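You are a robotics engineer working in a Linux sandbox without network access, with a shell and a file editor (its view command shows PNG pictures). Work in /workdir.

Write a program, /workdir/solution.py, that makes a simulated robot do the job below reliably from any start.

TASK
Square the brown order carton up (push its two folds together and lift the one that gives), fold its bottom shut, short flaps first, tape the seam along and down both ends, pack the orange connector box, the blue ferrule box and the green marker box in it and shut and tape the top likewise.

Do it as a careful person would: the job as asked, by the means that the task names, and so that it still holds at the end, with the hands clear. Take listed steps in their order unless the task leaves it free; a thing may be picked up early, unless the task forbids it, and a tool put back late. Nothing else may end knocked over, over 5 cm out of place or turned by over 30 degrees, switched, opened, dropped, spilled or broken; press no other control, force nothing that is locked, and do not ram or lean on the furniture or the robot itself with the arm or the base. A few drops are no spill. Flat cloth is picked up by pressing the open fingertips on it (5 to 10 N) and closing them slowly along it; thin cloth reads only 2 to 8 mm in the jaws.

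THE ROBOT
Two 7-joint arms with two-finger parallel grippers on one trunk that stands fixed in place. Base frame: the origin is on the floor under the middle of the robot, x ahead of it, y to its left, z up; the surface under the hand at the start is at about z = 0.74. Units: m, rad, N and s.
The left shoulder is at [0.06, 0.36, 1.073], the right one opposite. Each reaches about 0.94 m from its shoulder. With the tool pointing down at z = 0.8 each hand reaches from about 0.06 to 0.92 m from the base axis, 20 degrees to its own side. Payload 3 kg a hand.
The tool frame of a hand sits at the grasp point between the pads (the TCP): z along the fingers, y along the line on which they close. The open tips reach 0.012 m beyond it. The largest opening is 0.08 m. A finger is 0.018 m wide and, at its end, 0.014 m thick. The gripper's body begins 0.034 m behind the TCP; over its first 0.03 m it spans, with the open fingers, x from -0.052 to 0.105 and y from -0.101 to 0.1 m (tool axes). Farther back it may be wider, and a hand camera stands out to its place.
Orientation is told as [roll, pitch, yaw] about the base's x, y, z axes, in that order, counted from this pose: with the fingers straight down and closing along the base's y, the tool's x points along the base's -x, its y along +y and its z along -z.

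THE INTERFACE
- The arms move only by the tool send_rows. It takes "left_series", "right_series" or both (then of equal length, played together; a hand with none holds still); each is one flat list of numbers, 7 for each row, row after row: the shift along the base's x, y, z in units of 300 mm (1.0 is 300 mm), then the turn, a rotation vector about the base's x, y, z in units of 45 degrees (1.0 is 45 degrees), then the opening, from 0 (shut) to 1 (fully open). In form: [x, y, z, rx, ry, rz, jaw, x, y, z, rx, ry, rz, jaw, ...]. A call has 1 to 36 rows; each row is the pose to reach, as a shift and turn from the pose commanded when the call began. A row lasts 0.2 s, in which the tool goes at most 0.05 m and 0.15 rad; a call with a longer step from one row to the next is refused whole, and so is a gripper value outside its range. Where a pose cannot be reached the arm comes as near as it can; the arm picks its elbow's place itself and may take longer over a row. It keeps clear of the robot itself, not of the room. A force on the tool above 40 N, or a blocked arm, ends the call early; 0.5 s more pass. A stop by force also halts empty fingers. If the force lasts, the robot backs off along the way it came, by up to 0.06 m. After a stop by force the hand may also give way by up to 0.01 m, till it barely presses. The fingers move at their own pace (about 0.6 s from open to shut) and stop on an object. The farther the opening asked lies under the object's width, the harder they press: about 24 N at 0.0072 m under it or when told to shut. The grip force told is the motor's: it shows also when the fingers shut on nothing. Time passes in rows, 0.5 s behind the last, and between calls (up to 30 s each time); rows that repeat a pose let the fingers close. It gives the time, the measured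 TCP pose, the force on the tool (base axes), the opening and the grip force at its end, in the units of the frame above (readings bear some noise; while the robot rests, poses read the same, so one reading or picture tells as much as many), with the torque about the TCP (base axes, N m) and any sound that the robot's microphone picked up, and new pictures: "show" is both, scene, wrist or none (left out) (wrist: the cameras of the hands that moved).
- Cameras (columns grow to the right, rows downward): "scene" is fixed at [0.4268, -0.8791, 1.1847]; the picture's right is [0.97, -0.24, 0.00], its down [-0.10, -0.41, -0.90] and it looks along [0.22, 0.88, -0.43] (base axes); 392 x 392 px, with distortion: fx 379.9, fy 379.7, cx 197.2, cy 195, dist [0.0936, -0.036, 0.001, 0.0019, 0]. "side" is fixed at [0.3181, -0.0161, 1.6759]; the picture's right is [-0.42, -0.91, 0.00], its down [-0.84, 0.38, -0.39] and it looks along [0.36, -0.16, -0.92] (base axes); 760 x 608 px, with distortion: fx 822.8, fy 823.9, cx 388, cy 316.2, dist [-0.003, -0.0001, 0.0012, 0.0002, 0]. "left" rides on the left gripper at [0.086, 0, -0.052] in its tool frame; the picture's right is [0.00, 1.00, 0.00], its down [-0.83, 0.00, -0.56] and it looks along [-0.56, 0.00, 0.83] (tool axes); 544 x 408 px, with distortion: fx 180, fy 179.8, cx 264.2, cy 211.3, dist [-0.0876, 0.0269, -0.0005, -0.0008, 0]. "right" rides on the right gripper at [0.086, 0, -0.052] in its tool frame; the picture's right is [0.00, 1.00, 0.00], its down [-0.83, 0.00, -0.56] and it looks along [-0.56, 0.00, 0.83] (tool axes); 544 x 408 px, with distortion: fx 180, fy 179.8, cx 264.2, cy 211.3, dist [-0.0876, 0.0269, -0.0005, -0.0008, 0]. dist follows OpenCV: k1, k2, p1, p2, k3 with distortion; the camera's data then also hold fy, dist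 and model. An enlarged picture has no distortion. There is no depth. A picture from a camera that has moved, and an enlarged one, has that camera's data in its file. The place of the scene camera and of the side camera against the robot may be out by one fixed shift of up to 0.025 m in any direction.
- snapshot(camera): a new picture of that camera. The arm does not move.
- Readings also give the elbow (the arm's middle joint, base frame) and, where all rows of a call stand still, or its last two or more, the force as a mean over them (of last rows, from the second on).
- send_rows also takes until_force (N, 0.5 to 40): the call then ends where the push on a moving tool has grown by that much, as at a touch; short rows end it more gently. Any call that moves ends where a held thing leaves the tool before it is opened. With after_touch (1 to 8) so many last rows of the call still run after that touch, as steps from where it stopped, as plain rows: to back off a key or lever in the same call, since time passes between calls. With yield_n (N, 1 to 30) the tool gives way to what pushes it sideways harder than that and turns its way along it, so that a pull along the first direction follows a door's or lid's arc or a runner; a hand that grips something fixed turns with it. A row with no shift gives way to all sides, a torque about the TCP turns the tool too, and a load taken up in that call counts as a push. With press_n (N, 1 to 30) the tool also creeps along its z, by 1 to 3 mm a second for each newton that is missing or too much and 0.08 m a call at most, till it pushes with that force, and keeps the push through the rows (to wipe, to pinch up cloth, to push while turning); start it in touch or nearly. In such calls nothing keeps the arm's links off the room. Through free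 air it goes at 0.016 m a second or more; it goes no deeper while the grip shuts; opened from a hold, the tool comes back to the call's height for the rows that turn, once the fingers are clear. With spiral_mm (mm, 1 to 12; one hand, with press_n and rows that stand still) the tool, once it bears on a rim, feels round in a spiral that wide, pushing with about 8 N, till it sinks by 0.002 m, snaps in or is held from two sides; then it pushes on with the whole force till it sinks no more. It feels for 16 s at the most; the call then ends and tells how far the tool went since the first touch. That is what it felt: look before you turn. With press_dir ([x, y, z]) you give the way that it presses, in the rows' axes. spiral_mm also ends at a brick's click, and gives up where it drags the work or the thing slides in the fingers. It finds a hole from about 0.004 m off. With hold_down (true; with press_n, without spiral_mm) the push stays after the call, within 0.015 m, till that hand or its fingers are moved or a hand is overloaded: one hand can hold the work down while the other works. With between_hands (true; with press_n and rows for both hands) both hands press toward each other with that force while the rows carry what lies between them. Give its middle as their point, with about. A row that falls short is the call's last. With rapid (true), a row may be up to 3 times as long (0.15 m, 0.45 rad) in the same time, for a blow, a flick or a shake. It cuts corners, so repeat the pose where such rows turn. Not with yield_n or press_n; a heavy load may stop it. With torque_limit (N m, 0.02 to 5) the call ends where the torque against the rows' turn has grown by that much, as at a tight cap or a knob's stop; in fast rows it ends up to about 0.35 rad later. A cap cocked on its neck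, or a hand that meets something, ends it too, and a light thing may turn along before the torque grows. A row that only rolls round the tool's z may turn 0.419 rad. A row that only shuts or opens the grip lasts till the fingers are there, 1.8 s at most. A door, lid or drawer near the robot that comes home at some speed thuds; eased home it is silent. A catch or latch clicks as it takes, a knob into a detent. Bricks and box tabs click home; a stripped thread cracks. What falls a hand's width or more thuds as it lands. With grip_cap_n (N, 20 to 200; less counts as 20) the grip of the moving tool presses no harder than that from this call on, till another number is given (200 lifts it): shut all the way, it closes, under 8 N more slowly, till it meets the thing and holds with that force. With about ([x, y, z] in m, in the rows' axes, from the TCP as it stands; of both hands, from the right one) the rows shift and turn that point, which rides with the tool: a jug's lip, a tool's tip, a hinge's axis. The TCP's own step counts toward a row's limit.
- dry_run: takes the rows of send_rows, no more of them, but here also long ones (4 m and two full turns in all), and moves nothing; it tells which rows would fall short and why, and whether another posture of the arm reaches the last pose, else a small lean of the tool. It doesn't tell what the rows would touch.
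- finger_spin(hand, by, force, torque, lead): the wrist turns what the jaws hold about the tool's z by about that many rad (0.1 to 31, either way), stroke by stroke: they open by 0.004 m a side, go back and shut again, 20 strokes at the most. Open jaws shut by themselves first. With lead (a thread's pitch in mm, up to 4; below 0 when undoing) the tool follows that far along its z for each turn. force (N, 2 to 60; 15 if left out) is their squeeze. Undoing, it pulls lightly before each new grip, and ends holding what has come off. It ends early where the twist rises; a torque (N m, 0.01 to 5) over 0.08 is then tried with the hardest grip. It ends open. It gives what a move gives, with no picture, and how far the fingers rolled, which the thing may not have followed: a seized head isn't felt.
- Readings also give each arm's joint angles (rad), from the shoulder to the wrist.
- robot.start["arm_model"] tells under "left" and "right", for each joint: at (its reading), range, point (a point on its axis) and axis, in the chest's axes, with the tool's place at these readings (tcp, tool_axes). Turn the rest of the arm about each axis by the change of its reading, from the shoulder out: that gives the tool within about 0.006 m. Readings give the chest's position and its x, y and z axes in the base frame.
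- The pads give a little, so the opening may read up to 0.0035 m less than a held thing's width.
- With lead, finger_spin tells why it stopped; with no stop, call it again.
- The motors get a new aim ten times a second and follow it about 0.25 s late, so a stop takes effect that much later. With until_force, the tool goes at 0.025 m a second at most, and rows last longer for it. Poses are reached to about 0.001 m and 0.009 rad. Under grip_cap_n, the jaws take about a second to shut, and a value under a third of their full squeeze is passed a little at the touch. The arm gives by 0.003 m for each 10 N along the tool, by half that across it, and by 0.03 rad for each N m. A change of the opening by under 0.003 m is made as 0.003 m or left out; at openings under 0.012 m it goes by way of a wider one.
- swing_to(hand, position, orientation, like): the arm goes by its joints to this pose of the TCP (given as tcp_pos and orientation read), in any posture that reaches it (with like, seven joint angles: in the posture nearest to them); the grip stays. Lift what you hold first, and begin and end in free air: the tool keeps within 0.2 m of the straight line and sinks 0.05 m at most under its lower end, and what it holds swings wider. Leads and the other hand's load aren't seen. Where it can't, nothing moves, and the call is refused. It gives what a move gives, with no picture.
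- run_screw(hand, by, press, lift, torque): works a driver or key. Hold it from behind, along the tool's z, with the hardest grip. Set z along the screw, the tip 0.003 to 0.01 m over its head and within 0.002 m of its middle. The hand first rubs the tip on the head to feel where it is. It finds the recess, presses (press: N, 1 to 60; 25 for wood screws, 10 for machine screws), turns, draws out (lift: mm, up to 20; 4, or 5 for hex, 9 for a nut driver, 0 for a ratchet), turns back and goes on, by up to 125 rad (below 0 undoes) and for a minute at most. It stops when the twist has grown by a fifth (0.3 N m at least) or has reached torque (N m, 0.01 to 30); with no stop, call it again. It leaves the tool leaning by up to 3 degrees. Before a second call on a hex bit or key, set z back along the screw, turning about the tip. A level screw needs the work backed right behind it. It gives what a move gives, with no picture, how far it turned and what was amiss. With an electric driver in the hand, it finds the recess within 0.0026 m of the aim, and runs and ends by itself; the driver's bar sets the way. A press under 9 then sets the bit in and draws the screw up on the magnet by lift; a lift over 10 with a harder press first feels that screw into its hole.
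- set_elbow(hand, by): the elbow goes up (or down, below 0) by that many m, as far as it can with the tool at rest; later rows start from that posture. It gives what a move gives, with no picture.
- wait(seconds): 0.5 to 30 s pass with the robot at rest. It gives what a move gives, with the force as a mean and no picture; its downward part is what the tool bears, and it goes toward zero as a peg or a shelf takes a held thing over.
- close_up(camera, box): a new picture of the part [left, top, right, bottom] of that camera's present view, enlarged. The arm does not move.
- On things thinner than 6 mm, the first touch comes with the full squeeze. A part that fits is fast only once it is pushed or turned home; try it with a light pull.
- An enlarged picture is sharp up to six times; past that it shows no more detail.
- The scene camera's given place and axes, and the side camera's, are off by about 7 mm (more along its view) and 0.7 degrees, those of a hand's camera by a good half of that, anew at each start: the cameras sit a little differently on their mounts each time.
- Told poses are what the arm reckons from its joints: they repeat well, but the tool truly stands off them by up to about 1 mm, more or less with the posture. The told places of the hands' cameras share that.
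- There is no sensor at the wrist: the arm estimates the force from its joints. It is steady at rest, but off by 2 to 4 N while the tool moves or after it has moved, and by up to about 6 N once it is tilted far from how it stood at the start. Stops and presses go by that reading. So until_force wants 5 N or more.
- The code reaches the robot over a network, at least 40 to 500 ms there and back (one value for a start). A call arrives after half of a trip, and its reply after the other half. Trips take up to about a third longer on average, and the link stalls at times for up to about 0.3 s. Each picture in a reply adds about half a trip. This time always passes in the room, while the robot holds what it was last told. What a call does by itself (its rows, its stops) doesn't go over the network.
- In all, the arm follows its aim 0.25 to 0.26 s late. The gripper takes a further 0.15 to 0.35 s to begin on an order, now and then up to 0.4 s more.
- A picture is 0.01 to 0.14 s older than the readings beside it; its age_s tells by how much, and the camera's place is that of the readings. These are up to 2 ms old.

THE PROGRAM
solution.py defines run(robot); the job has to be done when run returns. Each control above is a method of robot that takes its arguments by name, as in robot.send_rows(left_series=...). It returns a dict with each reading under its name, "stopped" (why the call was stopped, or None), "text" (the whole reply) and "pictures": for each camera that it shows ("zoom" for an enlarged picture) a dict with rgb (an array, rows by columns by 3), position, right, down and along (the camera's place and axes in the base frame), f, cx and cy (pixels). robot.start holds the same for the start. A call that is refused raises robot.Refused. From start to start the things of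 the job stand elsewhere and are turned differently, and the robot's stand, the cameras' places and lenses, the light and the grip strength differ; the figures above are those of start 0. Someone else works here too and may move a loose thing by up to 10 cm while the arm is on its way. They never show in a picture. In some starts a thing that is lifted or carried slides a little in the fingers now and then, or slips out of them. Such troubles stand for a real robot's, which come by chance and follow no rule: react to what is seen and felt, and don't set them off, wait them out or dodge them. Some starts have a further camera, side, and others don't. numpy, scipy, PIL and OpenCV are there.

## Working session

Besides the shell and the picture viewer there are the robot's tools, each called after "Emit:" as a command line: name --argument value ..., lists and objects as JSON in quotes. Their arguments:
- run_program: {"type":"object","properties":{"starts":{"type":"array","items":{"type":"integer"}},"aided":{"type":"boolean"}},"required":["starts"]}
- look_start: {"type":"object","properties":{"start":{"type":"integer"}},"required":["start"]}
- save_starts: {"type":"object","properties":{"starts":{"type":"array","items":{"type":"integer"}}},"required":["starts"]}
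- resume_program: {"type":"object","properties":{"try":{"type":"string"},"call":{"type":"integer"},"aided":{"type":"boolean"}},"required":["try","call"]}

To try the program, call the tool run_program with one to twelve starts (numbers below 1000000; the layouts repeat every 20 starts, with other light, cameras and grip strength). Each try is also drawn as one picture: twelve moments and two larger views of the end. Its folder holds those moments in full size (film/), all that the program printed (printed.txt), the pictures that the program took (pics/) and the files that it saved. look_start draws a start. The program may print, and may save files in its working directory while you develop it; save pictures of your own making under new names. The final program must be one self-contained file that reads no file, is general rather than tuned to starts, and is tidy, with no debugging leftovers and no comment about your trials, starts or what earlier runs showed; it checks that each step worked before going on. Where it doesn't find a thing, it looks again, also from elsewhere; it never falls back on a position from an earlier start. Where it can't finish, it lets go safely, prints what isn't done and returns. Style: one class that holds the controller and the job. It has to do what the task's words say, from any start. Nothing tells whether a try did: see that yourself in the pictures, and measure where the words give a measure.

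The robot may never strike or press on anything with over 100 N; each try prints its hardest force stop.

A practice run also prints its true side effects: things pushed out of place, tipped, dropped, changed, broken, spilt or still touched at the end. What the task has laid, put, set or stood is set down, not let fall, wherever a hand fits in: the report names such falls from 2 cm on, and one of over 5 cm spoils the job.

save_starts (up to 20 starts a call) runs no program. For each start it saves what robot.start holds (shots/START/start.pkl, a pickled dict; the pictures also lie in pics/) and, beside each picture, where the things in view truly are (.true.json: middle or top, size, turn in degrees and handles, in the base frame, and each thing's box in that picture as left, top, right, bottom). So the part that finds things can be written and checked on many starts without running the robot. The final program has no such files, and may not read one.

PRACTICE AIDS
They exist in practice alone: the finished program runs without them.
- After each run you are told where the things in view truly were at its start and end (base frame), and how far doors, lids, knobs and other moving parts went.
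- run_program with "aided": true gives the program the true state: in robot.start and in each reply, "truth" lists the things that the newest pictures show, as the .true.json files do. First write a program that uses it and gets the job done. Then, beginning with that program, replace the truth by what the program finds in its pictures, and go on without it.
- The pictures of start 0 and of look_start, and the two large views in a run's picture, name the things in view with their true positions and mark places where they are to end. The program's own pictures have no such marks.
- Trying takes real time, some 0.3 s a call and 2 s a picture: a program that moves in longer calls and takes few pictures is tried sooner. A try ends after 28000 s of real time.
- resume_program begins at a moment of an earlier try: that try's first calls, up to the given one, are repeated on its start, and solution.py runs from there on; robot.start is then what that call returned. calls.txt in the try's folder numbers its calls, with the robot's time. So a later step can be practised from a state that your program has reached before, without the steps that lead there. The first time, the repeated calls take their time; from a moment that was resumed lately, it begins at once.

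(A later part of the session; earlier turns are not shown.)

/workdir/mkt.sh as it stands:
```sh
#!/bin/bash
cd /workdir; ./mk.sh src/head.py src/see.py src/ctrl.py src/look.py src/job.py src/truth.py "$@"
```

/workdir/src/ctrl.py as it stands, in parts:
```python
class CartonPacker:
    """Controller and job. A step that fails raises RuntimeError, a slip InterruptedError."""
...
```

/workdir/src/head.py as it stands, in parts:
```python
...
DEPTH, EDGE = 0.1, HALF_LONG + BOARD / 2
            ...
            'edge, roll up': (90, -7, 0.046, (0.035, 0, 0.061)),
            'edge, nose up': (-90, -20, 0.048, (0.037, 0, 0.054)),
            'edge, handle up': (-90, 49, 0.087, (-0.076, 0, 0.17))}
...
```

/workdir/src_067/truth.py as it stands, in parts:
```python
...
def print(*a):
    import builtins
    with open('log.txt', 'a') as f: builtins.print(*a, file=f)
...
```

```bash
cd /workdir && sed -i "s/'edge, nose up': (-90, -20, 0.048, (0.037, 0, 0.054))/'edge, nose up': (-90, -20, 0.048, (0.037, 0, 0.061))/" src/head.py && grep -n "nose up" src/head.py && grep -n "spread_top" runs/067_start124/log.txt | head -2 | cut -c1-120; grep -n -B3 "bend_flaps<spread_top" runs/067_start124/log.txt | head -5 | cut -c1-120
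cat > dev/cut.py <<'E'

_mb = CartonPacker.move_both
_cuts = {'inside': [5, 0, 6, 0], 'short_flap': [8, 0], 'long_flap': [2, 0]}
def _cut(s, waypoints, inward, *settings):
    name = getattr(waypoints, 'func', waypoints).__name__
    k = _cuts[name].pop(0) if s.height == DEPTH + 0.008 and _cuts.get(name) else 0
    if k:
        _mb(s, waypoints, inward, *settings[:k]); print('   CUT', name, k); raise RuntimeError('cut')
    _mb(s, waypoints, inward, *settings)
CartonPacker.move_both = _cut
_tape = CartonPacker.tape
def _t(s):
    if s.height != DEPTH + 0.008: _tape(s)
CartonPacker.tape = _t
E
```

```text
42:            'edge, nose up': (-90, -20, 0.048, (0.037, 0, 0.061)),
140:#158 t411 bend_flaps<spread_top |l p[0.45  0.179 0.993] |r p[0.482 0.042 0.992] 
144:#162 t420 bend_flaps<spread_top |l p[0.542 0.135 0.976] |r p[0.386 0.084 0.977] 
137-#155 t402 overlook<find_carton |l p[0.417 0.275 1.078] e[ 2.4 -4.8 -0.5] |r p[ 0.411 -0.053  1.078] e[-3.9  7.  -0.2
138-    V30 carton [0.465 0.11 ] 13.4 d[0. 0.] -2.6 [2. 2. 1. 0. 3.] cpu0.1
139-       flaps [2. 1. 0. 3.] 
140:#158 t411 bend_flaps<spread_top |l p[0.45  0.179 0.993] |r p[0.482 0.042 0.992] 
141-#159 t414 overlook<find_carton |l p[0.416 0.282 1.079] e[0.1 1.  1.3] |r p[ 0.415 -0.06   1.078] 
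```

```bash
cd /workdir && R="'067_start124',157" ./mkt.sh dev/cut.py && echo ok
```

```text
ok
```

Emit:
resume_program --try "067_start124" --call 157

```text
start 124: the program ran to its end; ended at 576 s after 61 calls; force stops 0; side effects: none; picture: runs/070_start124/film.png
truly, at the start (base frame, m): brown order carton middle [0.61, -0.179, 0.742], turned -79.0 degrees; orange connector box middle [0.464, 0.026, 0.76], turned 154.0 degrees; brown order carton inside top [0.567, -0.188, 0.823], turned -79.0 degrees; blue ferrule box middle [0.75, 0.095, 0.758], turned 93.0 degrees; green marker box middle [0.61, 0.067, 0.756], turned -43.0 degrees; brown order carton back wall middle [0.641, -0.336, 0.751], turned to 178.0 degrees (shut 90.0, open 0.0); brown order carton back bottom flap middle [0.552, -0.353, 0.751], turned to 0.0 degrees (shut 90.0, open 0.0); brown order carton right wall middle [0.647, -0.366, 0.745], turned to 2.0 degrees (shut 90.0, open 0.0); brown order carton right bottom flap middle [0.561, -0.382, 0.745], turned to -0.0 degrees (shut 90.0, open 0.0); brown order carton back top flap middle [0.731, -0.318, 0.751], turned to 0.0 degrees (shut 90.0, open 0.0); brown order carton left wall middle [0.605, -0.149, 0.748], turned to 2.0 degrees (shut 90.0, open 0.0); brown order carton front bottom flap middle [0.521, -0.197, 0.742], turned to 0.0 degrees (shut 90.0, open 0.0); brown order carton left bottom flap middle [0.519, -0.166, 0.748], turned to 0.0 degrees (shut 90.0, open 0.0); brown order carton front top flap middle [0.7, -0.161, 0.742], turned to 0.0 degrees (shut 90.0, open 0.0); carton leaflet middle [0.899, -0.306, 0.873], turned -97.0 degrees; brown order carton left top flap middle [0.69, -0.132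, 0.748], turned to 0.0 degrees (shut 90.0, open 0.0)
truly, at the end (base frame, m): brown order carton middle [0.474, 0.03, 0.792], turned -171.0 degrees; orange connector box middle [0.464, 0.12, 0.765], turned 98.0 degrees; brown order carton inside top [0.461, 0.111, 0.748], turned -171.0 degrees; blue ferrule box middle [0.4, 0.107, 0.765], turned 99.0 degrees; green marker box middle [0.536, 0.129, 0.763], turned -84.0 degrees; brown order carton back top flap middle [0.447, 0.163, 0.872], turned to 44.1 degrees (shut 90.0, open 0.0); brown order carton front top flap middle [0.47, 0.058, 0.872], turned to 43.9 degrees (shut 90.0, open 0.0); brown order carton right top flap middle [0.387, 0.101, 0.84], turned to 88.7 degrees (shut 90.0, open 0.0); brown order carton back wall middle [0.442, 0.191, 0.792], turned to 92.4 degrees (shut 90.0, open 0.0); brown order carton left top flap middle [0.529, 0.12, 0.84], turned to 88.6 degrees (shut 90.0, open 0.0); brown order carton right wall middle [0.348, 0.093, 0.792], turned to 87.6 degrees (shut 90.0, open 0.0); brown order carton left wall middle [0.569, 0.128, 0.792], turned to 87.6 degrees (shut 90.0, open 0.0); brown order carton back bottom flap middle [0.449, 0.151, 0.742], turned to 90.0 degrees (shut 90.0, open 0.0); brown order carton front bottom flap middle [0.468, 0.07, 0.742], turned to 90.0 degrees (shut 90.0, open 0.0); brown order carton left bottom flap middle [0.529, 0.12, 0.745], turned to 89.7 degrees (shut 90.0, open 0.0)
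truly, parts that move: brown order carton back wall turns from 90 (shut) to 0 (open) degrees: 178 at the start, 90.4 to 178 on the way, 92.4 at the end; brown order carton back bottom flap turns from 90 (shut) to 0 (open) degrees: 0 at the start, -0.3 to 90.4 on the way, 90 at the end; brown order carton right wall turns from 90 (shut) to 0 (open) degrees: 2 at the start, 2 to 89.6 on the way, 87.6 at the end; brown order carton right bottom flap turns from 90 (shut) to 0 (open) degrees: -0 at the start, -0 to 167.3 on the way, 89.7 at the end; brown order carton back top flap turns from 90 (shut) to 0 (open) degrees: 0 at the start, -45.8 to 89.3 on the way, 44.1 at the end; brown order carton left wall turns from 90 (shut) to 0 (open) degrees: 2 at the start, 2 to 89.6 on the way, 87.6 at the end; brown order carton front bottom flap turns from 90 (shut) to 0 (open) degrees: 0 at the start, -0.3 to 90.4 on the way, 90 at the end; brown order carton left bottom flap turns from 90 (shut) to 0 (open) degrees: 0 at the start, 0 to 165.8 on the way, 89.7 at the end
```

```bash
cd /workdir && awk '/live from/{f=1} f' runs/070_start124/log.txt | grep -v "box\|between" | cut -c1-170 | head -90
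```

```text
======== live from here 157
    V30 carton [0.465 0.11 ] 13.4 d[0. 0.] -2.6 [2. 2. 1. 0. 3.] cpu0.1
       flaps [2. 1. 0. 3.] 
#158 t416 _cut<bend_flaps |l p[0.439 0.225 0.898] e[ 0.8 -0.4  2.6] F[-1. -5.  3.] |r p[ 0.492 -0.003  0.898] e[-0.1  1.3  2.9] F[-1.  6.  3.] 
   CUT inside 5
#159 t419 retreat<bend_flaps |l p[0.436 0.24  1.101] |r p[ 0.497 -0.02   1.1  ] 
#160 t424 overlook<find_carton |l p[0.416 0.28  1.079] |r p[ 0.416 -0.06   1.078] 
    V31 carton [0.466 0.109] 12.9 d[ 1. -2.] -0.5 [  2.   3. -35.  -1. -21.] cpu0.1
       flaps [  3. -20.  -1. -20.] 
#164 t434 _cut<bend_flaps |l p[0.451 0.177 0.992] |r p[0.482 0.041 0.992] 
#165 t438 overlook<find_carton |l p[0.415 0.279 1.078] |r p[ 0.416 -0.061  1.079] 
    V32 carton [0.466 0.108] 13.2 d[ 0. -1.] 0.3 [  2.   3. -45.  -0. -43.] cpu0.1
       flaps [  3. -45.   0. -43.] 
#168 t443 _cut<bend_flaps |l p[0.542 0.134 0.977] |r p[0.386 0.082 0.977] 
#169 t447 _cut<bend_flaps |l p[0.624 0.144 0.874] |r p[0.309 0.071 0.875] e[0.4 0.3 1.2] F[5. 2. 3.] 
   CUT inside 6
#170 t451 retreat<bend_flaps |l p[0.639 0.148 1.1  ] |r p[0.293 0.067 1.1  ] 
#171 t455 overlook<find_carton |l p[0.427 0.272 1.078] |r p[ 0.411 -0.056  1.079] 
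#172 t456 overlook<find_carton |l p[0.416 0.279 1.078] |r p[ 0.416 -0.062  1.078] 
    V33 carton [0.467 0.107] 11.3 d[ 0. -0.] -1.9 [  2. -41. -45. -35. -42.] cpu0.1
       flaps [-40. -45. -35. -42.] 
#175 t460 pack<<module> |r p[ 0.45  -0.279  1.08 ] 
#197 t517 overlook<find_carton |l p[0.417 0.277 1.077] |r p[ 0.417 -0.063  1.078] 
    V40 carton [0.462 0.104] 12.0 d[-5. -3.] 0.7 [  2. -41. -45. -35. -41.] cpu0.1
       flaps [-41. -45. -35. -40.] 
#200 t524 _cut<bend_flaps |l p[0.536 0.12  0.882] e[0.7 0.2 1.3] |r p[0.387 0.088 0.881] e[-1.7 -0.6  0.4] 
   CUT short_flap 8
#201 t529 retreat<bend_flaps |l p[0.552 0.123 1.1  ] |r p[0.372 0.086 1.1  ] 
#202 t530 overlook<find_carton |l p[0.411 0.274 1.078] |r p[ 0.411 -0.066  1.077] 
    V41 carton [0.461 0.106] 9.9 d[-1.  2.] -2.0 [  2.  56. -44.  56. -43.] cpu0.1
       flaps [ 20. -44.  56. -43.] 
#205 t539 _cut<bend_flaps |l p[0.527 0.116 0.846] e[-0.4 -0.8  1.2] |r p[0.396 0.095 0.846] e[0.7 0.7 1.2] 
#206 t542 _cut<bend_flaps |l p[0.612 0.132 0.989] |r p[0.311 0.079 0.988] 
#207 t544 overlook<find_carton |l p[0.413 0.276 1.078] e[1.4 0.  0.3] |r p[ 0.411 -0.064  1.078] 
    V42 carton [0.461 0.105] 8.9 d[-1. -0.] -1.1 [  2.  56. -45.  56. -42.] cpu0.1
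       flaps [ 56. -45.  56. -42.] 
#211 t553 fold_top<<module> |l p[0.454 0.145 0.854] |r p[ 0.491 -0.086  0.861] 
#212 t559 fold_top<<module> |r p[0.467 0.068 0.877] e[ 0.7 -1.6  1. ] 
#213 t566 fold_top<<module> |l p[0.455 0.142 0.876] e[-0.   1.3  0.6] 
#214 t568 _cut<bend_flaps |l p[0.456 0.134 0.861] e[-0.4  0.5  1.3] |r p[0.466 0.076 0.861] e[ 1.  -0.7  2. ] 
   CUT long_flap 2
#215 t572 retreat<bend_flaps |l p[0.453 0.159 1.1  ] |r p[0.469 0.051 1.099] 
#216 t575 overlook<find_carton |l p[0.411 0.276 1.078] |r p[ 0.411 -0.064  1.078] 
    V43 carton [0.459 0.109] 9.0 d[-2.  4.] 0.1 [ 2. 90. 46. 90. 45.] cpu0.1
       flaps [90. 46. 90. 45.] 
The carton is packed and taped.
```

```bash
cd /workdir && ./mkt.sh && grep -n "^RESUME" solution.py && ! grep -q "_cuts" solution.py && echo "no injection in build"
cat > dev/sum.sh <<'E'
#!/bin/bash
for d in /workdir/runs/$1_*; do echo "${d##*start}: $(tail -1 $d/log.txt | cut -c1-130) | slips $(grep -c 'left the tool' $d/log.txt) aside $(grep -c 'shift.*|l p\[0.5[56][0-9]* *0.3[34]' $d/log.txt) taped $(grep ' taped ' $d/log.txt | grep -o 'True\|False' | cut -c1 | tr -d '\n')"; done
E
chmod +x dev/sum.sh
```

```text
1282:RESUME=()
no injection in build
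```

Emit:
run_program --starts '[135,136,137,138,139,140,141,142,143,149,150,151]'

```text
start 135: the program ran to its end; ended at 72 s after 46 calls; force stops 1, the hardest at 40 N; side effects: none; picture: runs/071_start135/film.png
truly, at the start (base frame, m): brown order carton middle [0.52, -0.05, 0.742], turned -90.0 degrees; orange connector box middle [0.411, 0.201, 0.76], turned 65.0 degrees; brown order carton inside top [0.475, -0.05, 0.823], turned -90.0 degrees; blue ferrule box middle [0.586, 0.218, 0.758], turned 89.0 degrees; green marker box middle [0.705, 0.113, 0.756], turned 21.0 degrees; brown order carton back top flap middle [0.611, -0.21, 0.751], turned to 0.0 degrees (shut 90.0, open 0.0); brown order carton back wall middle [0.52, -0.21, 0.751], turned to 178.0 degrees (shut 90.0, open 0.0); brown order carton left wall middle [0.52, -0.02, 0.748], turned to 2.0 degrees (shut 90.0, open 0.0); blue tape gun middle [0.524, -0.466, 0.769], turned 10.0 degrees; brown order carton left top flap middle [0.607, -0.02, 0.748], turned to 0.0 degrees (shut 90.0, open 0.0); brown order carton left bottom flap middle [0.433, -0.02, 0.748], turned to 0.0 degrees (shut 90.0, open 0.0); carton leaflet middle [0.899, -0.13, 0.873], turned -90.0 degrees; brown order carton back bottom flap middle [0.429, -0.21, 0.751], turned to 0.0 degrees (shut 90.0, open 0.0); brown order carton right bottom flap middle [0.433, -0.24, 0.745], turned to -0.0 degrees (shut 90.0, open 0.0); brown order carton front top flap middle [0.611, -0.05, 0.742], turned to 0.0 degrees (shut 90.0, open 0.0); brown order carton front bottom flap middle [0.429, -0.05, 0.742], turned to 0.0 degrees (shut 90.0, open 0.0)
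truly, at the end (base frame, m): brown order carton middle [0.471, 0.098, 0.742], turned -90.0 degrees; orange connector box middle [0.641, 0.326, 0.76], turned 90.0 degrees; brown order carton inside top [0.427, 0.098, 0.823], turned -90.0 degrees; blue ferrule box middle [0.8, 0.325, 0.758], turned 90.0 degrees; green marker box middle [0.72, 0.325, 0.756], turned 90.0 degrees; brown order carton left wall middle [0.471, 0.128, 0.748], turned to 2.0 degrees (shut 90.0, open 0.0); brown order carton right wall middle [0.471, -0.092, 0.745], turned to 2.0 degrees (shut 90.0, open 0.0); brown order carton back wall middle [0.471, -0.062, 0.751], turned to 178.0 degrees (shut 90.0, open 0.0); brown order carton left bottom flap middle [0.384, 0.128, 0.748], turned to 0.0 degrees (shut 90.0, open 0.0); brown order carton left top flap middle [0.559, 0.128, 0.748], turned to 0.0 degrees (shut 90.0, open 0.0); brown order carton right bottom flap middle [0.383, -0.092, 0.745], turned to 0.0 degrees (shut 90.0, open 0.0); brown order carton back top flap middle [0.562, -0.062, 0.751], turned to 0.0 degrees (shut 90.0, open 0.0); brown order carton back bottom flap middle [0.379, -0.062, 0.751], turned to 0.0 degrees (shut 90.0, open 0.0); brown order carton front bottom flap middle [0.38, 0.098, 0.742], turned to 0.0 degrees (shut 90.0, open 0.0); brown order carton front top flap middle [0.563, 0.098, 0.742], turned to 0.0 degrees (shut 90.0, open 0.0); blue tape gun middle [0.524, -0.466, 0.769], turned 10.0 degrees
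truly, parts that move: brown order carton back top flap turns from 90 (shut) to 0 (open) degrees: 0 at the start, 0 to 0 on the way, 0 at the end; brown order carton back wall turns from 90 (shut) to 0 (open) degrees: 178 at the start, 178 to 178 on the way, 178 at the end; brown order carton left wall turns from 90 (shut) to 0 (open) degrees: 2 at the start, 2 to 2 on the way, 2 at the end; brown order carton left top flap turns from 90 (shut) to 0 (open) degrees: 0 at the start, 0 to 0 on the way, 0 at the end; brown order carton left bottom flap turns from 90 (shut) to 0 (open) degrees: 0 at the start, 0 to 0 on the way, 0 at the end; brown order carton back bottom flap turns from 90 (shut) to 0 (open) degrees: 0 at the start, 0 to 0 on the way, 0 at the end; brown order carton right bottom flap turns from 90 (shut) to 0 (open) degrees: -0 at the start, -0 to -0 on the way, 0 at the end; brown order carton front top flap turns from 90 (shut) to 0 (open) degrees: 0 at the start, 0 to 0 on the way, 0 at the end

start 136: the program ran to its end; ended at 869 s after 324 calls; force stops 0; side effects: none; picture: runs/071_start136/film.png
truly, at the start (base frame, m): brown order carton middle [0.484, -0.185, 0.742], turned -108.0 degrees; orange connector box middle [0.308, 0.077, 0.76], turned -113.0 degrees; brown order carton inside top [0.442, -0.172, 0.823], turned -108.0 degrees; blue ferrule box middle [0.615, 0.023, 0.758], turned 81.0 degrees; green marker box middle [0.472, 0.118, 0.756], turned 180.0 degrees; brown order carton left wall middle [0.494, -0.157, 0.748], turned to 2.0 degrees (shut 90.0, open 0.0); brown order carton back wall middle [0.436, -0.338, 0.751], turned to 178.0 degrees (shut 90.0, open 0.0); brown order carton front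 bottom flap middle [0.397, -0.158, 0.742], turned to 0.0 degrees (shut 90.0, open 0.0); brown order carton left bottom flap middle [0.41, -0.13, 0.748], turned to 0.0 degrees (shut 90.0, open 0.0); brown order carton back bottom flap middle [0.349, -0.31, 0.751], turned to 0.0 degrees (shut 90.0, open 0.0); brown order carton front top flap middle [0.572, -0.213, 0.742], turned to 0.0 degrees (shut 90.0, open 0.0); brown order carton left top flap middle [0.577, -0.183, 0.748], turned to 0.0 degrees (shut 90.0, open 0.0); brown order carton back top flap middle [0.523, -0.365, 0.751], turned to 0.0 degrees (shut 90.0, open 0.0); brown order carton right bottom flap middle [0.343, -0.34, 0.745], turned to -0.0 degrees (shut 90.0, open 0.0); carton leaflet middle [0.799, -0.28, 0.873], turned -90.0 degrees; blue tape gun middle [0.424, -0.616, 0.769], turned 10.0 degrees
truly, at the end (base frame, m): brown order carton middle [0.486, 0.202, 0.792], turned 13.0 degrees; orange connector box middle [0.507, 0.115, 0.763], turned 104.0 degrees; brown order carton inside top [0.504, 0.123, 0.748], turned 13.0 degrees; blue ferrule box middle [0.573, 0.134, 0.765], turned -77.0 degrees; green marker box middle [0.436, 0.098, 0.763], turned -74.0 degrees; brown order carton front top flap middle [0.495, 0.163, 0.843], turned to 90.1 degrees (shut 90.0, open 0.0); brown order carton left top flap middle [0.438, 0.109, 0.839], turned to 89.8 degrees (shut 90.0, open 0.0); brown order carton back top flap middle [0.52, 0.084, 0.843], turned to 90.1 degrees (shut 90.0, open 0.0); brown order carton left wall middle [0.398, 0.098, 0.792], turned to 87.6 degrees (shut 90.0, open 0.0); brown order carton back wall middle [0.529, 0.044, 0.792], turned to 92.4 degrees (shut 90.0, open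 0.0); brown order carton right top flap middle [0.577, 0.138, 0.839], turned to 89.8 degrees (shut 90.0, open 0.0); brown order carton left bottom flap middle [0.438, 0.109, 0.745], turned to 89.7 degrees (shut 90.0, open 0.0); brown order carton front bottom flap middle [0.495, 0.163, 0.742], turned to 90.0 degrees (shut 90.0, open 0.0); brown order carton back bottom flap middle [0.52, 0.084, 0.742], turned to 90.0 degrees (shut 90.0, open 0.0); brown order carton right wall middle [0.616, 0.148, 0.792], turned to 87.6 degrees (shut 90.0, open 0.0)
truly, parts that move: brown order carton left wall turns from 90 (shut) to 0 (open) degrees: 2 at the start, 2 to 89.8 on the way, 87.6 at the end; brown order carton back wall turns from 90 (shut) to 0 (open) degrees: 178 at the start, 90.2 to 178 on the way, 92.4 at the end; brown order carton front bottom flap turns from 90 (shut) to 0 (open) degrees: 0 at the start, -0.3 to 90.3 on the way, 90 at the end; brown order carton left bottom flap turns from 90 (shut) to 0 (open) degrees: 0 at the start, 0 to 166.4 on the way, 89.7 at the end; brown order carton back bottom flap turns from 90 (shut) to 0 (open) degrees: 0 at the start, -0.3 to 90.4 on the way, 90 at the end; brown order carton front top flap turns from 90 (shut) to 0 (open) degrees: 0 at the start, -44.7 to 90.3 on the way, 90.1 at the end; brown order carton left top flap turns from 90 (shut) to 0 (open) degrees: 0 at the start, -85.4 to 104.4 on the way, 89.8 at the end; brown order carton back top flap turns from 90 (shut) to 0 (open) degrees: 0 at the start, -44.6 to 90.3 on the way, 90.1 at the end

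start 137: the program ran to its end; ended at 95 s after 46 calls; force stops 1, the hardest at 40 N; side effects: none; picture: runs/071_start137/film.png
truly, at the start (base frame, m): brown order carton middle [0.394, -0.118, 0.742], turned -100.0 degrees; orange connector box middle [0.446, 0.136, 0.76], turned -171.0 degrees; brown order carton inside top [0.351, -0.11, 0.823], turned -100.0 degrees; blue ferrule box middle [0.326, 0.223, 0.758], turned 141.0 degrees; green marker box middle [0.649, 0.158, 0.756], turned 18.0 degrees; carton leaflet middle [0.723, -0.205, 0.873], turned -90.0 degrees; brown order carton back top flap middle [0.456, -0.292, 0.751], turned to 0.0 degrees (shut 90.0, open 0.0); brown order carton front top flap middle [0.484, -0.134, 0.742], turned to 0.0 degrees (shut 90.0, open 0.0); brown order carton left top flap middle [0.486, -0.104, 0.748], turned to 0.0 degrees (shut 90.0, open 0.0); brown order carton right top flap middle [0.446, -0.321, 0.745], turned to -0.0 degrees (shut 90.0, open 0.0); brown order carton back wall middle [0.366, -0.275, 0.751], turned to 178.0 degrees (shut 90.0, open 0.0); brown order carton left wall middle [0.4, -0.088, 0.748], turned to 2.0 degrees (shut 90.0, open 0.0); brown order carton right wall middle [0.36, -0.305, 0.745], turned to 2.0 degrees (shut 90.0, open 0.0); blue tape gun middle [0.454, -0.494, 0.769], turned -1.0 degrees; brown order carton left bottom flap middle [0.314, -0.073, 0.748], turned to 0.0 degrees (shut 90.0, open 0.0); brown order carton back bottom flap middle [0.276, -0.259, 0.751], turned to 0.0 degrees (shut 90.0, open 0.0)
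truly, at the end (base frame, m): brown order carton middle [0.466, 0.097, 0.742], turned -90.0 degrees; orange connector box middle [0.719, 0.326, 0.76], turned 90.0 degrees; brown order carton inside top [0.421, 0.097, 0.823], turned -90.0 degrees; blue ferrule box middle [0.639, 0.326, 0.758], turned 90.0 degrees; green marker box middle [0.799, 0.326, 0.756], turned 90.0 degrees; brown order carton left wall middle [0.466, 0.127, 0.749], turned to 2.7 degrees (shut 90.0, open 0.0); brown order carton right wall middle [0.466, -0.093, 0.745], turned to 2.7 degrees (shut 90.0, open 0.0); brown order carton back wall middle [0.466, -0.063, 0.753], turned to 177.3 degrees (shut 90.0, open 0.0); brown order carton left top flap middle [0.553, 0.127, 0.749], turned to -0.0 degrees (shut 90.0, open 0.0); carton leaflet middle [0.723, -0.205, 0.873], turned -90.0 degrees; brown order carton left bottom flap middle [0.379, 0.127, 0.749], turned to 0.0 degrees (shut 90.0, open 0.0); brown order carton right top flap middle [0.553, -0.093, 0.745], turned to -0.0 degrees (shut 90.0, open 0.0); brown order carton right bottom flap middle [0.378, -0.093, 0.745], turned to 0.0 degrees (shut 90.0, open 0.0); brown order carton back top flap middle [0.557, -0.063, 0.753], turned to 0.1 degrees (shut 90.0, open 0.0); brown order carton back bottom flap middle [0.374, -0.063, 0.753], turned to 0.1 degrees (shut 90.0, open 0.0); brown order carton front top flap middle [0.557, 0.097, 0.742], turned to 0.4 degrees (shut 90.0, open 0.0)
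truly, parts that move: brown order carton back top flap turns from 90 (shut) to 0 (open) degrees: 0 at the start, 0 to 0.1 on the way, 0.1 at the end; brown order carton front top flap turns from 90 (shut) to 0 (open) degrees: 0 at the start, 0 to 0.4 on the way, 0.4 at the end; brown order carton left top flap turns from 90 (shut) to 0 (open) degrees: 0 at the start, 0 to 0 on the way, -0 at the end; brown order carton right top flap turns from 90 (shut) to 0 (open) degrees: -0 at the start, -0 to -0 on the way, -0 at the end; brown order carton back wall turns from 90 (shut) to 0 (open) degrees: 178 at the start, 160.2 to 178 on the way, 177.3 at the end; brown order carton left wall turns from 90 (shut) to 0 (open) degrees: 2 at the start, 2 to 19.8 on the way, 2.7 at the end; brown order carton right wall turns from 90 (shut) to 0 (open) degrees: 2 at the start, 2 to 19.8 on the way, 2.7 at the end; brown order carton left bottom flap turns from 90 (shut) to 0 (open) degrees: 0 at the start, 0 to 0 on the way, 0 at the end

start 138: the program ran to its end; ended at 731 s after 301 calls; force stops 0; side effects: none; picture: runs/071_start138/film.png
truly, at the start (base frame, m): brown order carton middle [0.549, -0.192, 0.742], turned -91.0 degrees; orange connector box middle [0.489, 0.146, 0.76], turned 115.0 degrees; brown order carton inside top [0.504, -0.191, 0.823], turned -91.0 degrees; blue ferrule box middle [0.344, 0.098, 0.758], turned -116.0 degrees; green marker box middle [0.592, 0.098, 0.756], turned -107.0 degrees; brown order carton back wall middle [0.546, -0.352, 0.751], turned to 178.0 degrees (shut 90.0, open 0.0); brown order carton back bottom flap middle [0.454, -0.35, 0.751], turned to 0.0 degrees (shut 90.0, open 0.0);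 brown order carton right wall middle [0.545, -0.382, 0.745], turned to 2.0 degrees (shut 90.0, open 0.0); brown order carton right bottom flap middle [0.457, -0.38, 0.745], turned to -0.0 degrees (shut 90.0, open 0.0); brown order carton back top flap middle [0.637, -0.354, 0.751], turned to 0.0 degrees (shut 90.0, open 0.0); brown order carton right top flap middle [0.632, -0.384, 0.745], turned to -0.0 degrees (shut 90.0, open 0.0); brown order carton front bottom flap middle [0.458, -0.19, 0.742], turned to 0.0 degrees (shut 90.0, open 0.0); brown order carton left wall middle [0.55, -0.162, 0.748], turned to 2.0 degrees (shut 90.0, open 0.0); brown order carton left bottom flap middle [0.462, -0.16, 0.748], turned to 0.0 degrees (shut 90.0, open 0.0); brown order carton front top flap middle [0.64, -0.194, 0.742], turned to 0.0 degrees (shut 90.0, open 0.0); blue tape gun middle [0.535, -0.606, 0.769], turned 18.0 degrees
truly, at the end (base frame, m): brown order carton middle [0.487, 0.201, 0.792], turned 12.0 degrees; orange connector box middle [0.506, 0.115, 0.763], turned -78.0 degrees; brown order carton inside top [0.504, 0.121, 0.748], turned 12.0 degrees; blue ferrule box middle [0.572, 0.132, 0.765], turned 103.0 degrees; green marker box middle [0.429, 0.099, 0.763], turned 102.0 degrees; brown order carton left top flap middle [0.437, 0.109, 0.839], turned to 89.8 degrees (shut 90.0, open 0.0); brown order carton front top flap middle [0.495, 0.161, 0.843], turned to 90.1 degrees (shut 90.0, open 0.0); brown order carton back top flap middle [0.519, 0.082, 0.843], turned to 90.1 degrees (shut 90.0, open 0.0); brown order carton left wall middle [0.397, 0.099, 0.792], turned to 87.6 degrees (shut 90.0, open 0.0); brown order carton back wall middle [0.527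, 0.043, 0.792], turned to 92.4 degrees (shut 90.0, open 0.0); brown order carton left bottom flap middle [0.437, 0.109, 0.745], turned to 89.7 degrees (shut 90.0, open 0.0); brown order carton front bottom flap middle [0.495, 0.161, 0.742], turned to 90.0 degrees (shut 90.0, open 0.0); brown order carton back bottom flap middle [0.519, 0.082, 0.742], turned to 90.0 degrees (shut 90.0, open 0.0)
truly, parts that move: brown order carton back wall turns from 90 (shut) to 0 (open) degrees: 178 at the start, 90.2 to 178 on the way, 92.4 at the end; brown order carton back bottom flap turns from 90 (shut) to 0 (open) degrees: 0 at the start, -0.2 to 90.3 on the way, 90 at the end; brown order carton right wall turns from 90 (shut) to 0 (open) degrees: 2 at the start, 2 to 89.8 on the way, 87.6 at the end; brown order carton right bottom flap turns from 90 (shut) to 0 (open) degrees: -0 at the start, -0 to 164.8 on the way, 89.8 at the end; brown order carton back top flap turns from 90 (shut) to 0 (open) degrees: 0 at the start, -44.2 to 90.3 on the way, 90.1 at the end; brown order carton right top flap turns from 90 (shut) to 0 (open) degrees: -0 at the start, -85.6 to 103.8 on the way, 89.8 at the end; brown order carton front bottom flap turns from 90 (shut) to 0 (open) degrees: 0 at the start, -0.2 to 90.3 on the way, 90 at the end; brown order carton left wall turns from 90 (shut) to 0 (open) degrees: 2 at the start, 2 to 89.8 on the way, 87.6 at the end

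start 139: the program ran to its end; ended at 933 s after 392 calls; force stops 0; side effects: none; picture: runs/071_start139/film.png
truly, at the start (base frame, m): brown order carton middle [0.417, 0.032, 0.742], turned -10.0 degrees; orange connector box middle [0.404, 0.239, 0.76], turned 95.0 degrees; brown order carton inside top [0.409, -0.012, 0.823], turned -10.0 degrees; blue ferrule box middle [0.72, 0.178, 0.758], turned -4.0 degrees; green marker box middle [0.567, 0.216, 0.756], turned 36.0 degrees; brown order carton back bottom flap middle [0.559, -0.085, 0.751], turned to 0.0 degrees (shut 90.0, open 0.0); brown order carton front bottom flap middle [0.401, -0.058, 0.742], turned to 0.0 degrees (shut 90.0, open 0.0); brown order carton left bottom flap middle [0.372, -0.049, 0.748], turned to 0.0 degrees (shut 90.0, open 0.0); brown order carton right bottom flap middle [0.589, -0.086, 0.745], turned to -0.0 degrees (shut 90.0, open 0.0); brown order carton back wall middle [0.574, 0.005, 0.751], turned to 178.0 degrees (shut 90.0, open 0.0); brown order carton left wall middle [0.387, 0.037, 0.748], turned to 2.0 degrees (shut 90.0, open 0.0); brown order carton back top flap middle [0.59, 0.095, 0.751], turned to 0.0 degrees (shut 90.0, open 0.0); brown order carton front top flap middle [0.432, 0.122, 0.742], turned to 0.0 degrees (shut 90.0, open 0.0); brown order carton left top flap middle [0.402, 0.123, 0.748], turned to 0.0 degrees (shut 90.0, open 0.0); blue tape gun middle [0.507, -0.331, 0.769], turned 30.0 degrees; carton leaflet middle [0.871, -0.184, 0.873], turned -104.0 degrees
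truly, at the end (base frame, m): brown order carton middle [0.486, 0.218, 0.792], turned 10.0 degrees; orange connector box middle [0.502, 0.132, 0.763], turned -80.0 degrees; brown order carton inside top [0.5, 0.137, 0.748], turned 10.0 degrees; blue ferrule box middle [0.572, 0.147, 0.765], turned 100.0 degrees; green marker box middle [0.428, 0.119, 0.763], turned -80.0 degrees; brown order carton front top flap middle [0.493, 0.178, 0.843], turned to 90.1 degrees (shut 90.0, open 0.0); brown order carton left top flap middle [0.433, 0.127, 0.839], turned to 89.8 degrees (shut 90.0, open 0.0); brown order carton back top flap middle [0.514, 0.098, 0.843], turned to 90.1 degrees (shut 90.0, open 0.0); brown order carton left wall middle [0.393, 0.118, 0.792], turned to 87.6 degrees (shut 90.0, open 0.0); brown order carton back wall middle [0.521, 0.058, 0.792], turned to 92.4 degrees (shut 90.0, open 0.0); brown order carton front bottom flap middle [0.493, 0.178, 0.742], turned to 90.0 degrees (shut 90.0, open 0.0); brown order carton left bottom flap middle [0.433, 0.127, 0.745], turned to 89.7 degrees (shut 90.0, open 0.0); brown order carton back bottom flap middle [0.514, 0.098, 0.742], turned to 90.0 degrees (shut 90.0, open 0.0); blue tape gun middle [0.509, -0.328, 0.769], turned 30.0 degrees
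truly, parts that move: brown order carton back bottom flap turns from 90 (shut) to 0 (open) degrees: 0 at the start, -0.1 to 90.3 on the way, 90 at the end; brown order carton front bottom flap turns from 90 (shut) to 0 (open) degrees: 0 at the start, -0.2 to 90.3 on the way, 90 at the end; brown order carton left bottom flap turns from 90 (shut) to 0 (open) degrees: 0 at the start, 0 to 166.7 on the way, 89.7 at the end; brown order carton right bottom flap turns from 90 (shut) to 0 (open) degrees: -0 at the start, -0.1 to 164.1 on the way, 89.8 at the end; brown order carton back wall turns from 90 (shut) to 0 (open) degrees: 178 at the start, 89.8 to 178 on the way, 92.4 at the end; brown order carton left wall turns from 90 (shut) to 0 (open) degrees: 2 at the start, 2 to 90.2 on the way, 87.6 at the end; brown order carton back top flap turns from 90 (shut) to 0 (open) degrees: 0 at the start, -44.5 to 90.3 on the way, 90.1 at the end; brown order carton front top flap turns from 90 (shut) to 0 (open) degrees: 0 at the start, -44.6 to 90.3 on the way, 90.1 at the end

start 140: the program ran to its end; ended at 823 s after 328 calls; force stops 0; side effects: none; picture: runs/071_start140/film.png
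truly, at the start (base frame, m): brown order carton middle [0.609, -0.174, 0.742], turned -64.0 degrees; orange connector box middle [0.516, 0.024, 0.76], turned -54.0 degrees; brown order carton inside top [0.569, -0.194, 0.823], turned -64.0 degrees; blue ferrule box middle [0.559, 0.158, 0.758], turned -9.0 degrees; green marker box middle [0.681, 0.165, 0.756], turned 85.0 degrees; brown order carton back bottom flap middle [0.598, -0.358, 0.751], turned to 0.0 degrees (shut 90.0, open 0.0); brown order carton right bottom flap middle [0.615, -0.384, 0.745], turned to -0.0 degrees (shut 90.0, open 0.0); brown order carton back wall middle [0.68, -0.318, 0.751], turned to 178.0 degrees (shut 90.0, open 0.0); brown order carton right wall middle [0.693, -0.345, 0.745], turned to 2.0 degrees (shut 90.0, open 0.0); brown order carton front bottom flap middle [0.527, -0.215, 0.742], turned to 0.0 degrees (shut 90.0, open 0.0); brown order carton back top flap middle [0.762, -0.277, 0.751], turned to 0.0 degrees (shut 90.0, open 0.0); brown order carton left bottom flap middle [0.517, -0.186, 0.748], turned to 0.0 degrees (shut 90.0, open 0.0); brown order carton right top flap middle [0.771, -0.306, 0.745], turned to -0.0 degrees (shut 90.0, open 0.0); brown order carton left wall middle [0.595, -0.147, 0.748], turned to 2.0 degrees (shut 90.0, open 0.0); blue tape gun middle [0.522, -0.615, 0.769], turned 23.0 degrees; brown order carton front top flap middle [0.691, -0.134, 0.742], turned to 0.0 degrees (shut 90.0, open 0.0)
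truly, at the end (base frame, m): brown order carton middle [0.486, 0.224, 0.792], turned 9.0 degrees; orange connector box middle [0.501, 0.136, 0.763], turned 99.0 degrees; brown order carton inside top [0.499, 0.143, 0.748], turned 9.0 degrees; blue ferrule box middle [0.569, 0.152, 0.765], turned 101.0 degrees; green marker box middle [0.425, 0.124, 0.763], turned -80.0 degrees; brown order carton front top flap middle [0.492, 0.184, 0.843], turned to 90.0 degrees (shut 90.0, open 0.0); brown order carton left top flap middle [0.432, 0.134, 0.839], turned to 89.7 degrees (shut 90.0, open 0.0); brown order carton back top flap middle [0.512, 0.104, 0.843], turned to 90.0 degrees (shut 90.0, open 0.0); brown order carton left wall middle [0.392, 0.126, 0.792], turned to 87.6 degrees (shut 90.0, open 0.0); brown order carton back wall middle [0.518, 0.063, 0.792], turned to 92.4 degrees (shut 90.0, open 0.0); brown order carton front bottom flap middle [0.492, 0.184, 0.742], turned to 90.0 degrees (shut 90.0, open 0.0); brown order carton left bottom flap middle [0.432, 0.134, 0.745], turned to 89.7 degrees (shut 90.0, open 0.0); brown order carton back bottom flap middle [0.512, 0.104, 0.742], turned to 90.0 degrees (shut 90.0, open 0.0)
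truly, parts that move: brown order carton back bottom flap turns from 90 (shut) to 0 (open) degrees: 0 at the start, -0.2 to 90.3 on the way, 90 at the end; brown order carton right bottom flap turns from 90 (shut) to 0 (open) degrees: -0 at the start, -0 to 164 on the way, 89.8 at the end; brown order carton back wall turns from 90 (shut) to 0 (open) degrees: 178 at the start, 90.8 to 178 on the way, 92.4 at the end; brown order carton right wall turns from 90 (shut) to 0 (open) degrees: 2 at the start, 2 to 89.2 on the way, 87.6 at the end; brown order carton front bottom flap turns from 90 (shut) to 0 (open) degrees: 0 at the start, -0.3 to 90.3 on the way, 90 at the end; brown order carton back top flap turns from 90 (shut) to 0 (open) degrees: 0 at the start, -44.5 to 90.3 on the way, 90 at the end; brown order carton left bottom flap turns from 90 (shut) to 0 (open) degrees: 0 at the start, 0 to 165.8 on the way, 89.7 at the end; brown order carton right top flap turns from 90 (shut) to 0 (open) degrees: -0 at the start, -84.1 to 103.6 on the way, 89.8 at the end

start 141: the program ran to its end; ended at 696 s after 289 calls; force stops 1, the hardest at 40 N; side effects: none; picture: runs/071_start141/film.png
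truly, at the start (base frame, m): brown order carton middle [0.449, -0.208, 0.742], turned -78.0 degrees; orange connector box middle [0.398, -0.019, 0.76], turned -126.0 degrees; brown order carton inside top [0.406, -0.218, 0.823], turned -78.0 degrees; blue ferrule box middle [0.451, 0.182, 0.758], turned -149.0 degrees; green marker box middle [0.678, 0.03, 0.756], turned 113.0 degrees; brown order carton back top flap middle [0.573, -0.344, 0.751], turned to 0.0 degrees (shut 90.0, open 0.0); brown order carton back wall middle [0.484, -0.364, 0.751], turned to 178.0 degrees (shut 90.0, open 0.0); brown order carton right wall middle [0.491, -0.394, 0.745], turned to 2.0 degrees (shut 90.0, open 0.0); brown order carton back bottom flap middle [0.395, -0.384, 0.751], turned to 0.0 degrees (shut 90.0, open 0.0); brown order carton right bottom flap middle [0.405, -0.412, 0.745], turned to -0.0 degrees (shut 90.0, open 0.0); carton leaflet middle [0.806, -0.382, 0.873], turned -87.0 degrees; blue tape gun middle [0.521, -0.609, 0.769], turned 32.0 degrees; brown order carton front top flap middle [0.539, -0.188, 0.742], turned to 0.0 degrees (shut 90.0, open 0.0); brown order carton left top flap middle [0.528, -0.16, 0.748], turned to 0.0 degrees (shut 90.0, open 0.0); brown order carton left wall middle [0.443, -0.178, 0.748], turned to 2.0 degrees (shut 90.0, open 0.0); brown order carton front bottom flap middle [0.36, -0.228, 0.742], turned to 0.0 degrees (shut 90.0, open 0.0)
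truly, at the end (base frame, m): brown order carton middle [0.499, 0.166, 0.792], turned -170.0 degrees; orange connector box middle [0.483, 0.25, 0.763], turned -80.0 degrees; brown order carton inside top [0.485, 0.247, 0.748], turned -170.0 degrees; blue ferrule box middle [0.414, 0.236, 0.765], turned -80.0 degrees; green marker box middle [0.558, 0.264, 0.763], turned 100.0 degrees; brown order carton back top flap middle [0.47, 0.295, 0.868], turned to 51.5 degrees (shut 90.0, open 0.0); brown order carton front top flap middle [0.494, 0.198, 0.868], turned to 52.3 degrees (shut 90.0, open 0.0); brown order carton right top flap middle [0.412, 0.236, 0.84], turned to 88.8 degrees (shut 90.0, open 0.0); brown order carton left top flap middle [0.552, 0.257, 0.84], turned to 88.8 degrees (shut 90.0, open 0.0); brown order carton back wall middle [0.465, 0.327, 0.792], turned to 92.3 degrees (shut 90.0, open 0.0); blue tape gun middle [0.364, -0.318, 0.769], turned 88.0 degrees; brown order carton right wall middle [0.372, 0.227, 0.792], turned to 87.7 degrees (shut 90.0, open 0.0); brown order carton left wall middle [0.592, 0.266, 0.792], turned to 87.7 degrees (shut 90.0, open 0.0); brown order carton back bottom flap middle [0.472, 0.286, 0.742], turned to 90.0 degrees (shut 90.0, open 0.0); brown order carton front bottom flap middle [0.492, 0.207, 0.742], turned to 90.0 degrees (shut 90.0, open 0.0); brown order carton left bottom flap middle [0.552, 0.257, 0.745], turned to 89.7 degrees (shut 90.0, open 0.0)
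truly, parts that move: brown order carton back top flap turns from 90 (shut) to 0 (open) degrees: 0 at the start, -44.8 to 90.2 on the way, 51.5 at the end; brown order carton back wall turns from 90 (shut) to 0 (open) degrees: 178 at the start, 90 to 178 on the way, 92.3 at the end; brown order carton right wall turns from 90 (shut) to 0 (open) degrees: 2 at the start, 2 to 90 on the way, 87.7 at the end; brown order carton back bottom flap turns from 90 (shut) to 0 (open) degrees: 0 at the start, -0.5 to 90.3 on the way, 90 at the end; brown order carton right bottom flap turns from 90 (shut) to 0 (open) degrees: -0 at the start, -0 to 162.2 on the way, 89.8 at the end; brown order carton front top flap turns from 90 (shut) to 0 (open) degrees: 0 at the start, -43.7 to 90.2 on the way, 52.3 at the end; brown order carton left top flap turns from 90 (shut) to 0 (open) degrees: 0 at the start, -43.2 to 102.4 on the way, 88.8 at the end; brown order carton left wall turns from 90 (shut) to 0 (open) degrees: 2 at the start, 2 to 90 on the way, 87.7 at the end

start 142: the program ran to its end; ended at 1270 s after 466 calls; force stops 0; side effects: none; picture: runs/071_start142/film.png
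truly, at the start (base frame, m): brown order carton middle [0.401, -0.098, 0.742], turned -76.0 degrees; orange connector box middle [0.33, 0.131, 0.76], turned 107.0 degrees; brown order carton inside top [0.358, -0.108, 0.823], turned -76.0 degrees; blue ferrule box middle [0.473, 0.15, 0.758], turned -56.0 degrees; green marker box middle [0.671, 0.145, 0.756], turned -22.0 degrees; brown order carton back top flap middle [0.528, -0.231, 0.751], turned to 0.0 degrees (shut 90.0, open 0.0); carton leaflet middle [0.756, -0.129, 0.873], turned -90.0 degrees; brown order carton right top flap middle [0.531, -0.262, 0.745], turned to -0.0 degrees (shut 90.0, open 0.0); brown order carton back wall middle [0.439, -0.253, 0.751], turned to 178.0 degrees (shut 90.0, open 0.0); brown order carton right wall middle [0.447, -0.283, 0.745], turned to 2.0 degrees (shut 90.0, open 0.0); brown order carton front top flap middle [0.49, -0.076, 0.742], turned to 0.0 degrees (shut 90.0, open 0.0); blue tape gun middle [0.545, -0.531, 0.769], turned 33.0 degrees; brown order carton left top flap middle [0.479, -0.048, 0.748], turned to 0.0 degrees (shut 90.0, open 0.0); brown order carton right bottom flap middle [0.362, -0.303, 0.745], turned to -0.0 degrees (shut 90.0, open 0.0); brown order carton back bottom flap middle [0.351, -0.275, 0.751], turned to 0.0 degrees (shut 90.0, open 0.0); brown order carton left wall middle [0.394, -0.069, 0.748], turned to 2.0 degrees (shut 90.0, open 0.0)
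truly, at the end (base frame, m): brown order carton middle [0.488, 0.217, 0.792], turned 5.0 degrees; orange connector box middle [0.497, 0.131, 0.763], turned -86.0 degrees; brown order carton inside top [0.495, 0.136, 0.748], turned 5.0 degrees; blue ferrule box middle [0.569, 0.139, 0.765], turned 95.0 degrees; green marker box middle [0.419, 0.126, 0.763], turned 95.0 degrees; brown order carton front top flap middle [0.492, 0.176, 0.843], turned to 89.9 degrees (shut 90.0, open 0.0); brown order carton left top flap middle [0.427, 0.131, 0.839], turned to 89.7 degrees (shut 90.0, open 0.0); brown order carton back top flap middle [0.505, 0.095, 0.843], turned to 89.7 degrees (shut 90.0, open 0.0); brown order carton left wall middle [0.387, 0.126, 0.792], turned to 87.6 degrees (shut 90.0, open 0.0); brown order carton back wall middle [0.509, 0.055, 0.792], turned to 92.4 degrees (shut 90.0, open 0.0); brown order carton left bottom flap middle [0.427, 0.131, 0.745], turned to 89.7 degrees (shut 90.0, open 0.0); brown order carton front bottom flap middle [0.492, 0.176, 0.742], turned to 90.0 degrees (shut 90.0, open 0.0); brown order carton back bottom flap middle [0.505, 0.095, 0.742], turned to 90.0 degrees (shut 90.0, open 0.0)
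truly, parts that move: brown order carton back top flap turns from 90 (shut) to 0 (open) degrees: 0 at the start, -44.6 to 90.3 on the way, 89.7 at the end; brown order carton right top flap turns from 90 (shut) to 0 (open) degrees: -0 at the start, -42.6 to 103.9 on the way, 89.8 at the end; brown order carton back wall turns from 90 (shut) to 0 (open) degrees: 178 at the start, 90 to 178 on the way, 92.4 at the end; brown order carton right wall turns from 90 (shut) to 0 (open) degrees: 2 at the start, 2 to 90 on the way, 87.6 at the end; brown order carton front top flap turns from 90 (shut) to 0 (open) degrees: 0 at the start, -44.2 to 90.3 on the way, 89.9 at the end; brown order carton left top flap turns from 90 (shut) to 0 (open) degrees: 0 at the start, -43.4 to 102.6 on the way, 89.7 at the end; brown order carton right bottom flap turns from 90 (shut) to 0 (open) degrees: -0 at the start, -0 to 166.2 on the way, 89.7 at the end; brown order carton back bottom flap turns from 90 (shut) to 0 (open) degrees: 0 at the start, -0.6 to 90.3 on the way, 90 at the end

start 143: the program ran to its end; ended at 775 s after 297 calls; force stops 0; side effects: none; picture: runs/071_start143/film.png
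truly, at the start (base frame, m): brown order carton middle [0.379, -0.024, 0.742], turned -72.0 degrees; orange connector box middle [0.366, 0.286, 0.76], turned -137.0 degrees; brown order carton inside top [0.336, -0.038, 0.823], turned -72.0 degrees; blue ferrule box middle [0.354, 0.165, 0.758], turned -137.0 degrees; green marker box middle [0.596, 0.234, 0.756], turned 120.0 degrees; carton leaflet middle [0.785, -0.178, 0.873], turned -101.0 degrees; brown order carton back top flap middle [0.514, -0.149, 0.751], turned to 0.0 degrees (shut 90.0, open 0.0); brown order carton back wall middle [0.427, -0.177, 0.751], turned to 178.0 degrees (shut 90.0, open 0.0); brown order carton front top flap middle [0.466, 0.003, 0.742], turned to 0.0 degrees (shut 90.0, open 0.0); brown order carton left top flap middle [0.453, 0.031, 0.748], turned to 0.0 degrees (shut 90.0, open 0.0); brown order carton back bottom flap middle [0.34, -0.204, 0.751], turned to 0.0 degrees (shut 90.0, open 0.0); blue tape gun middle [0.45, -0.421, 0.769], turned 5.0 degrees; brown order carton left wall middle [0.37, 0.004, 0.748], turned to 2.0 degrees (shut 90.0, open 0.0)
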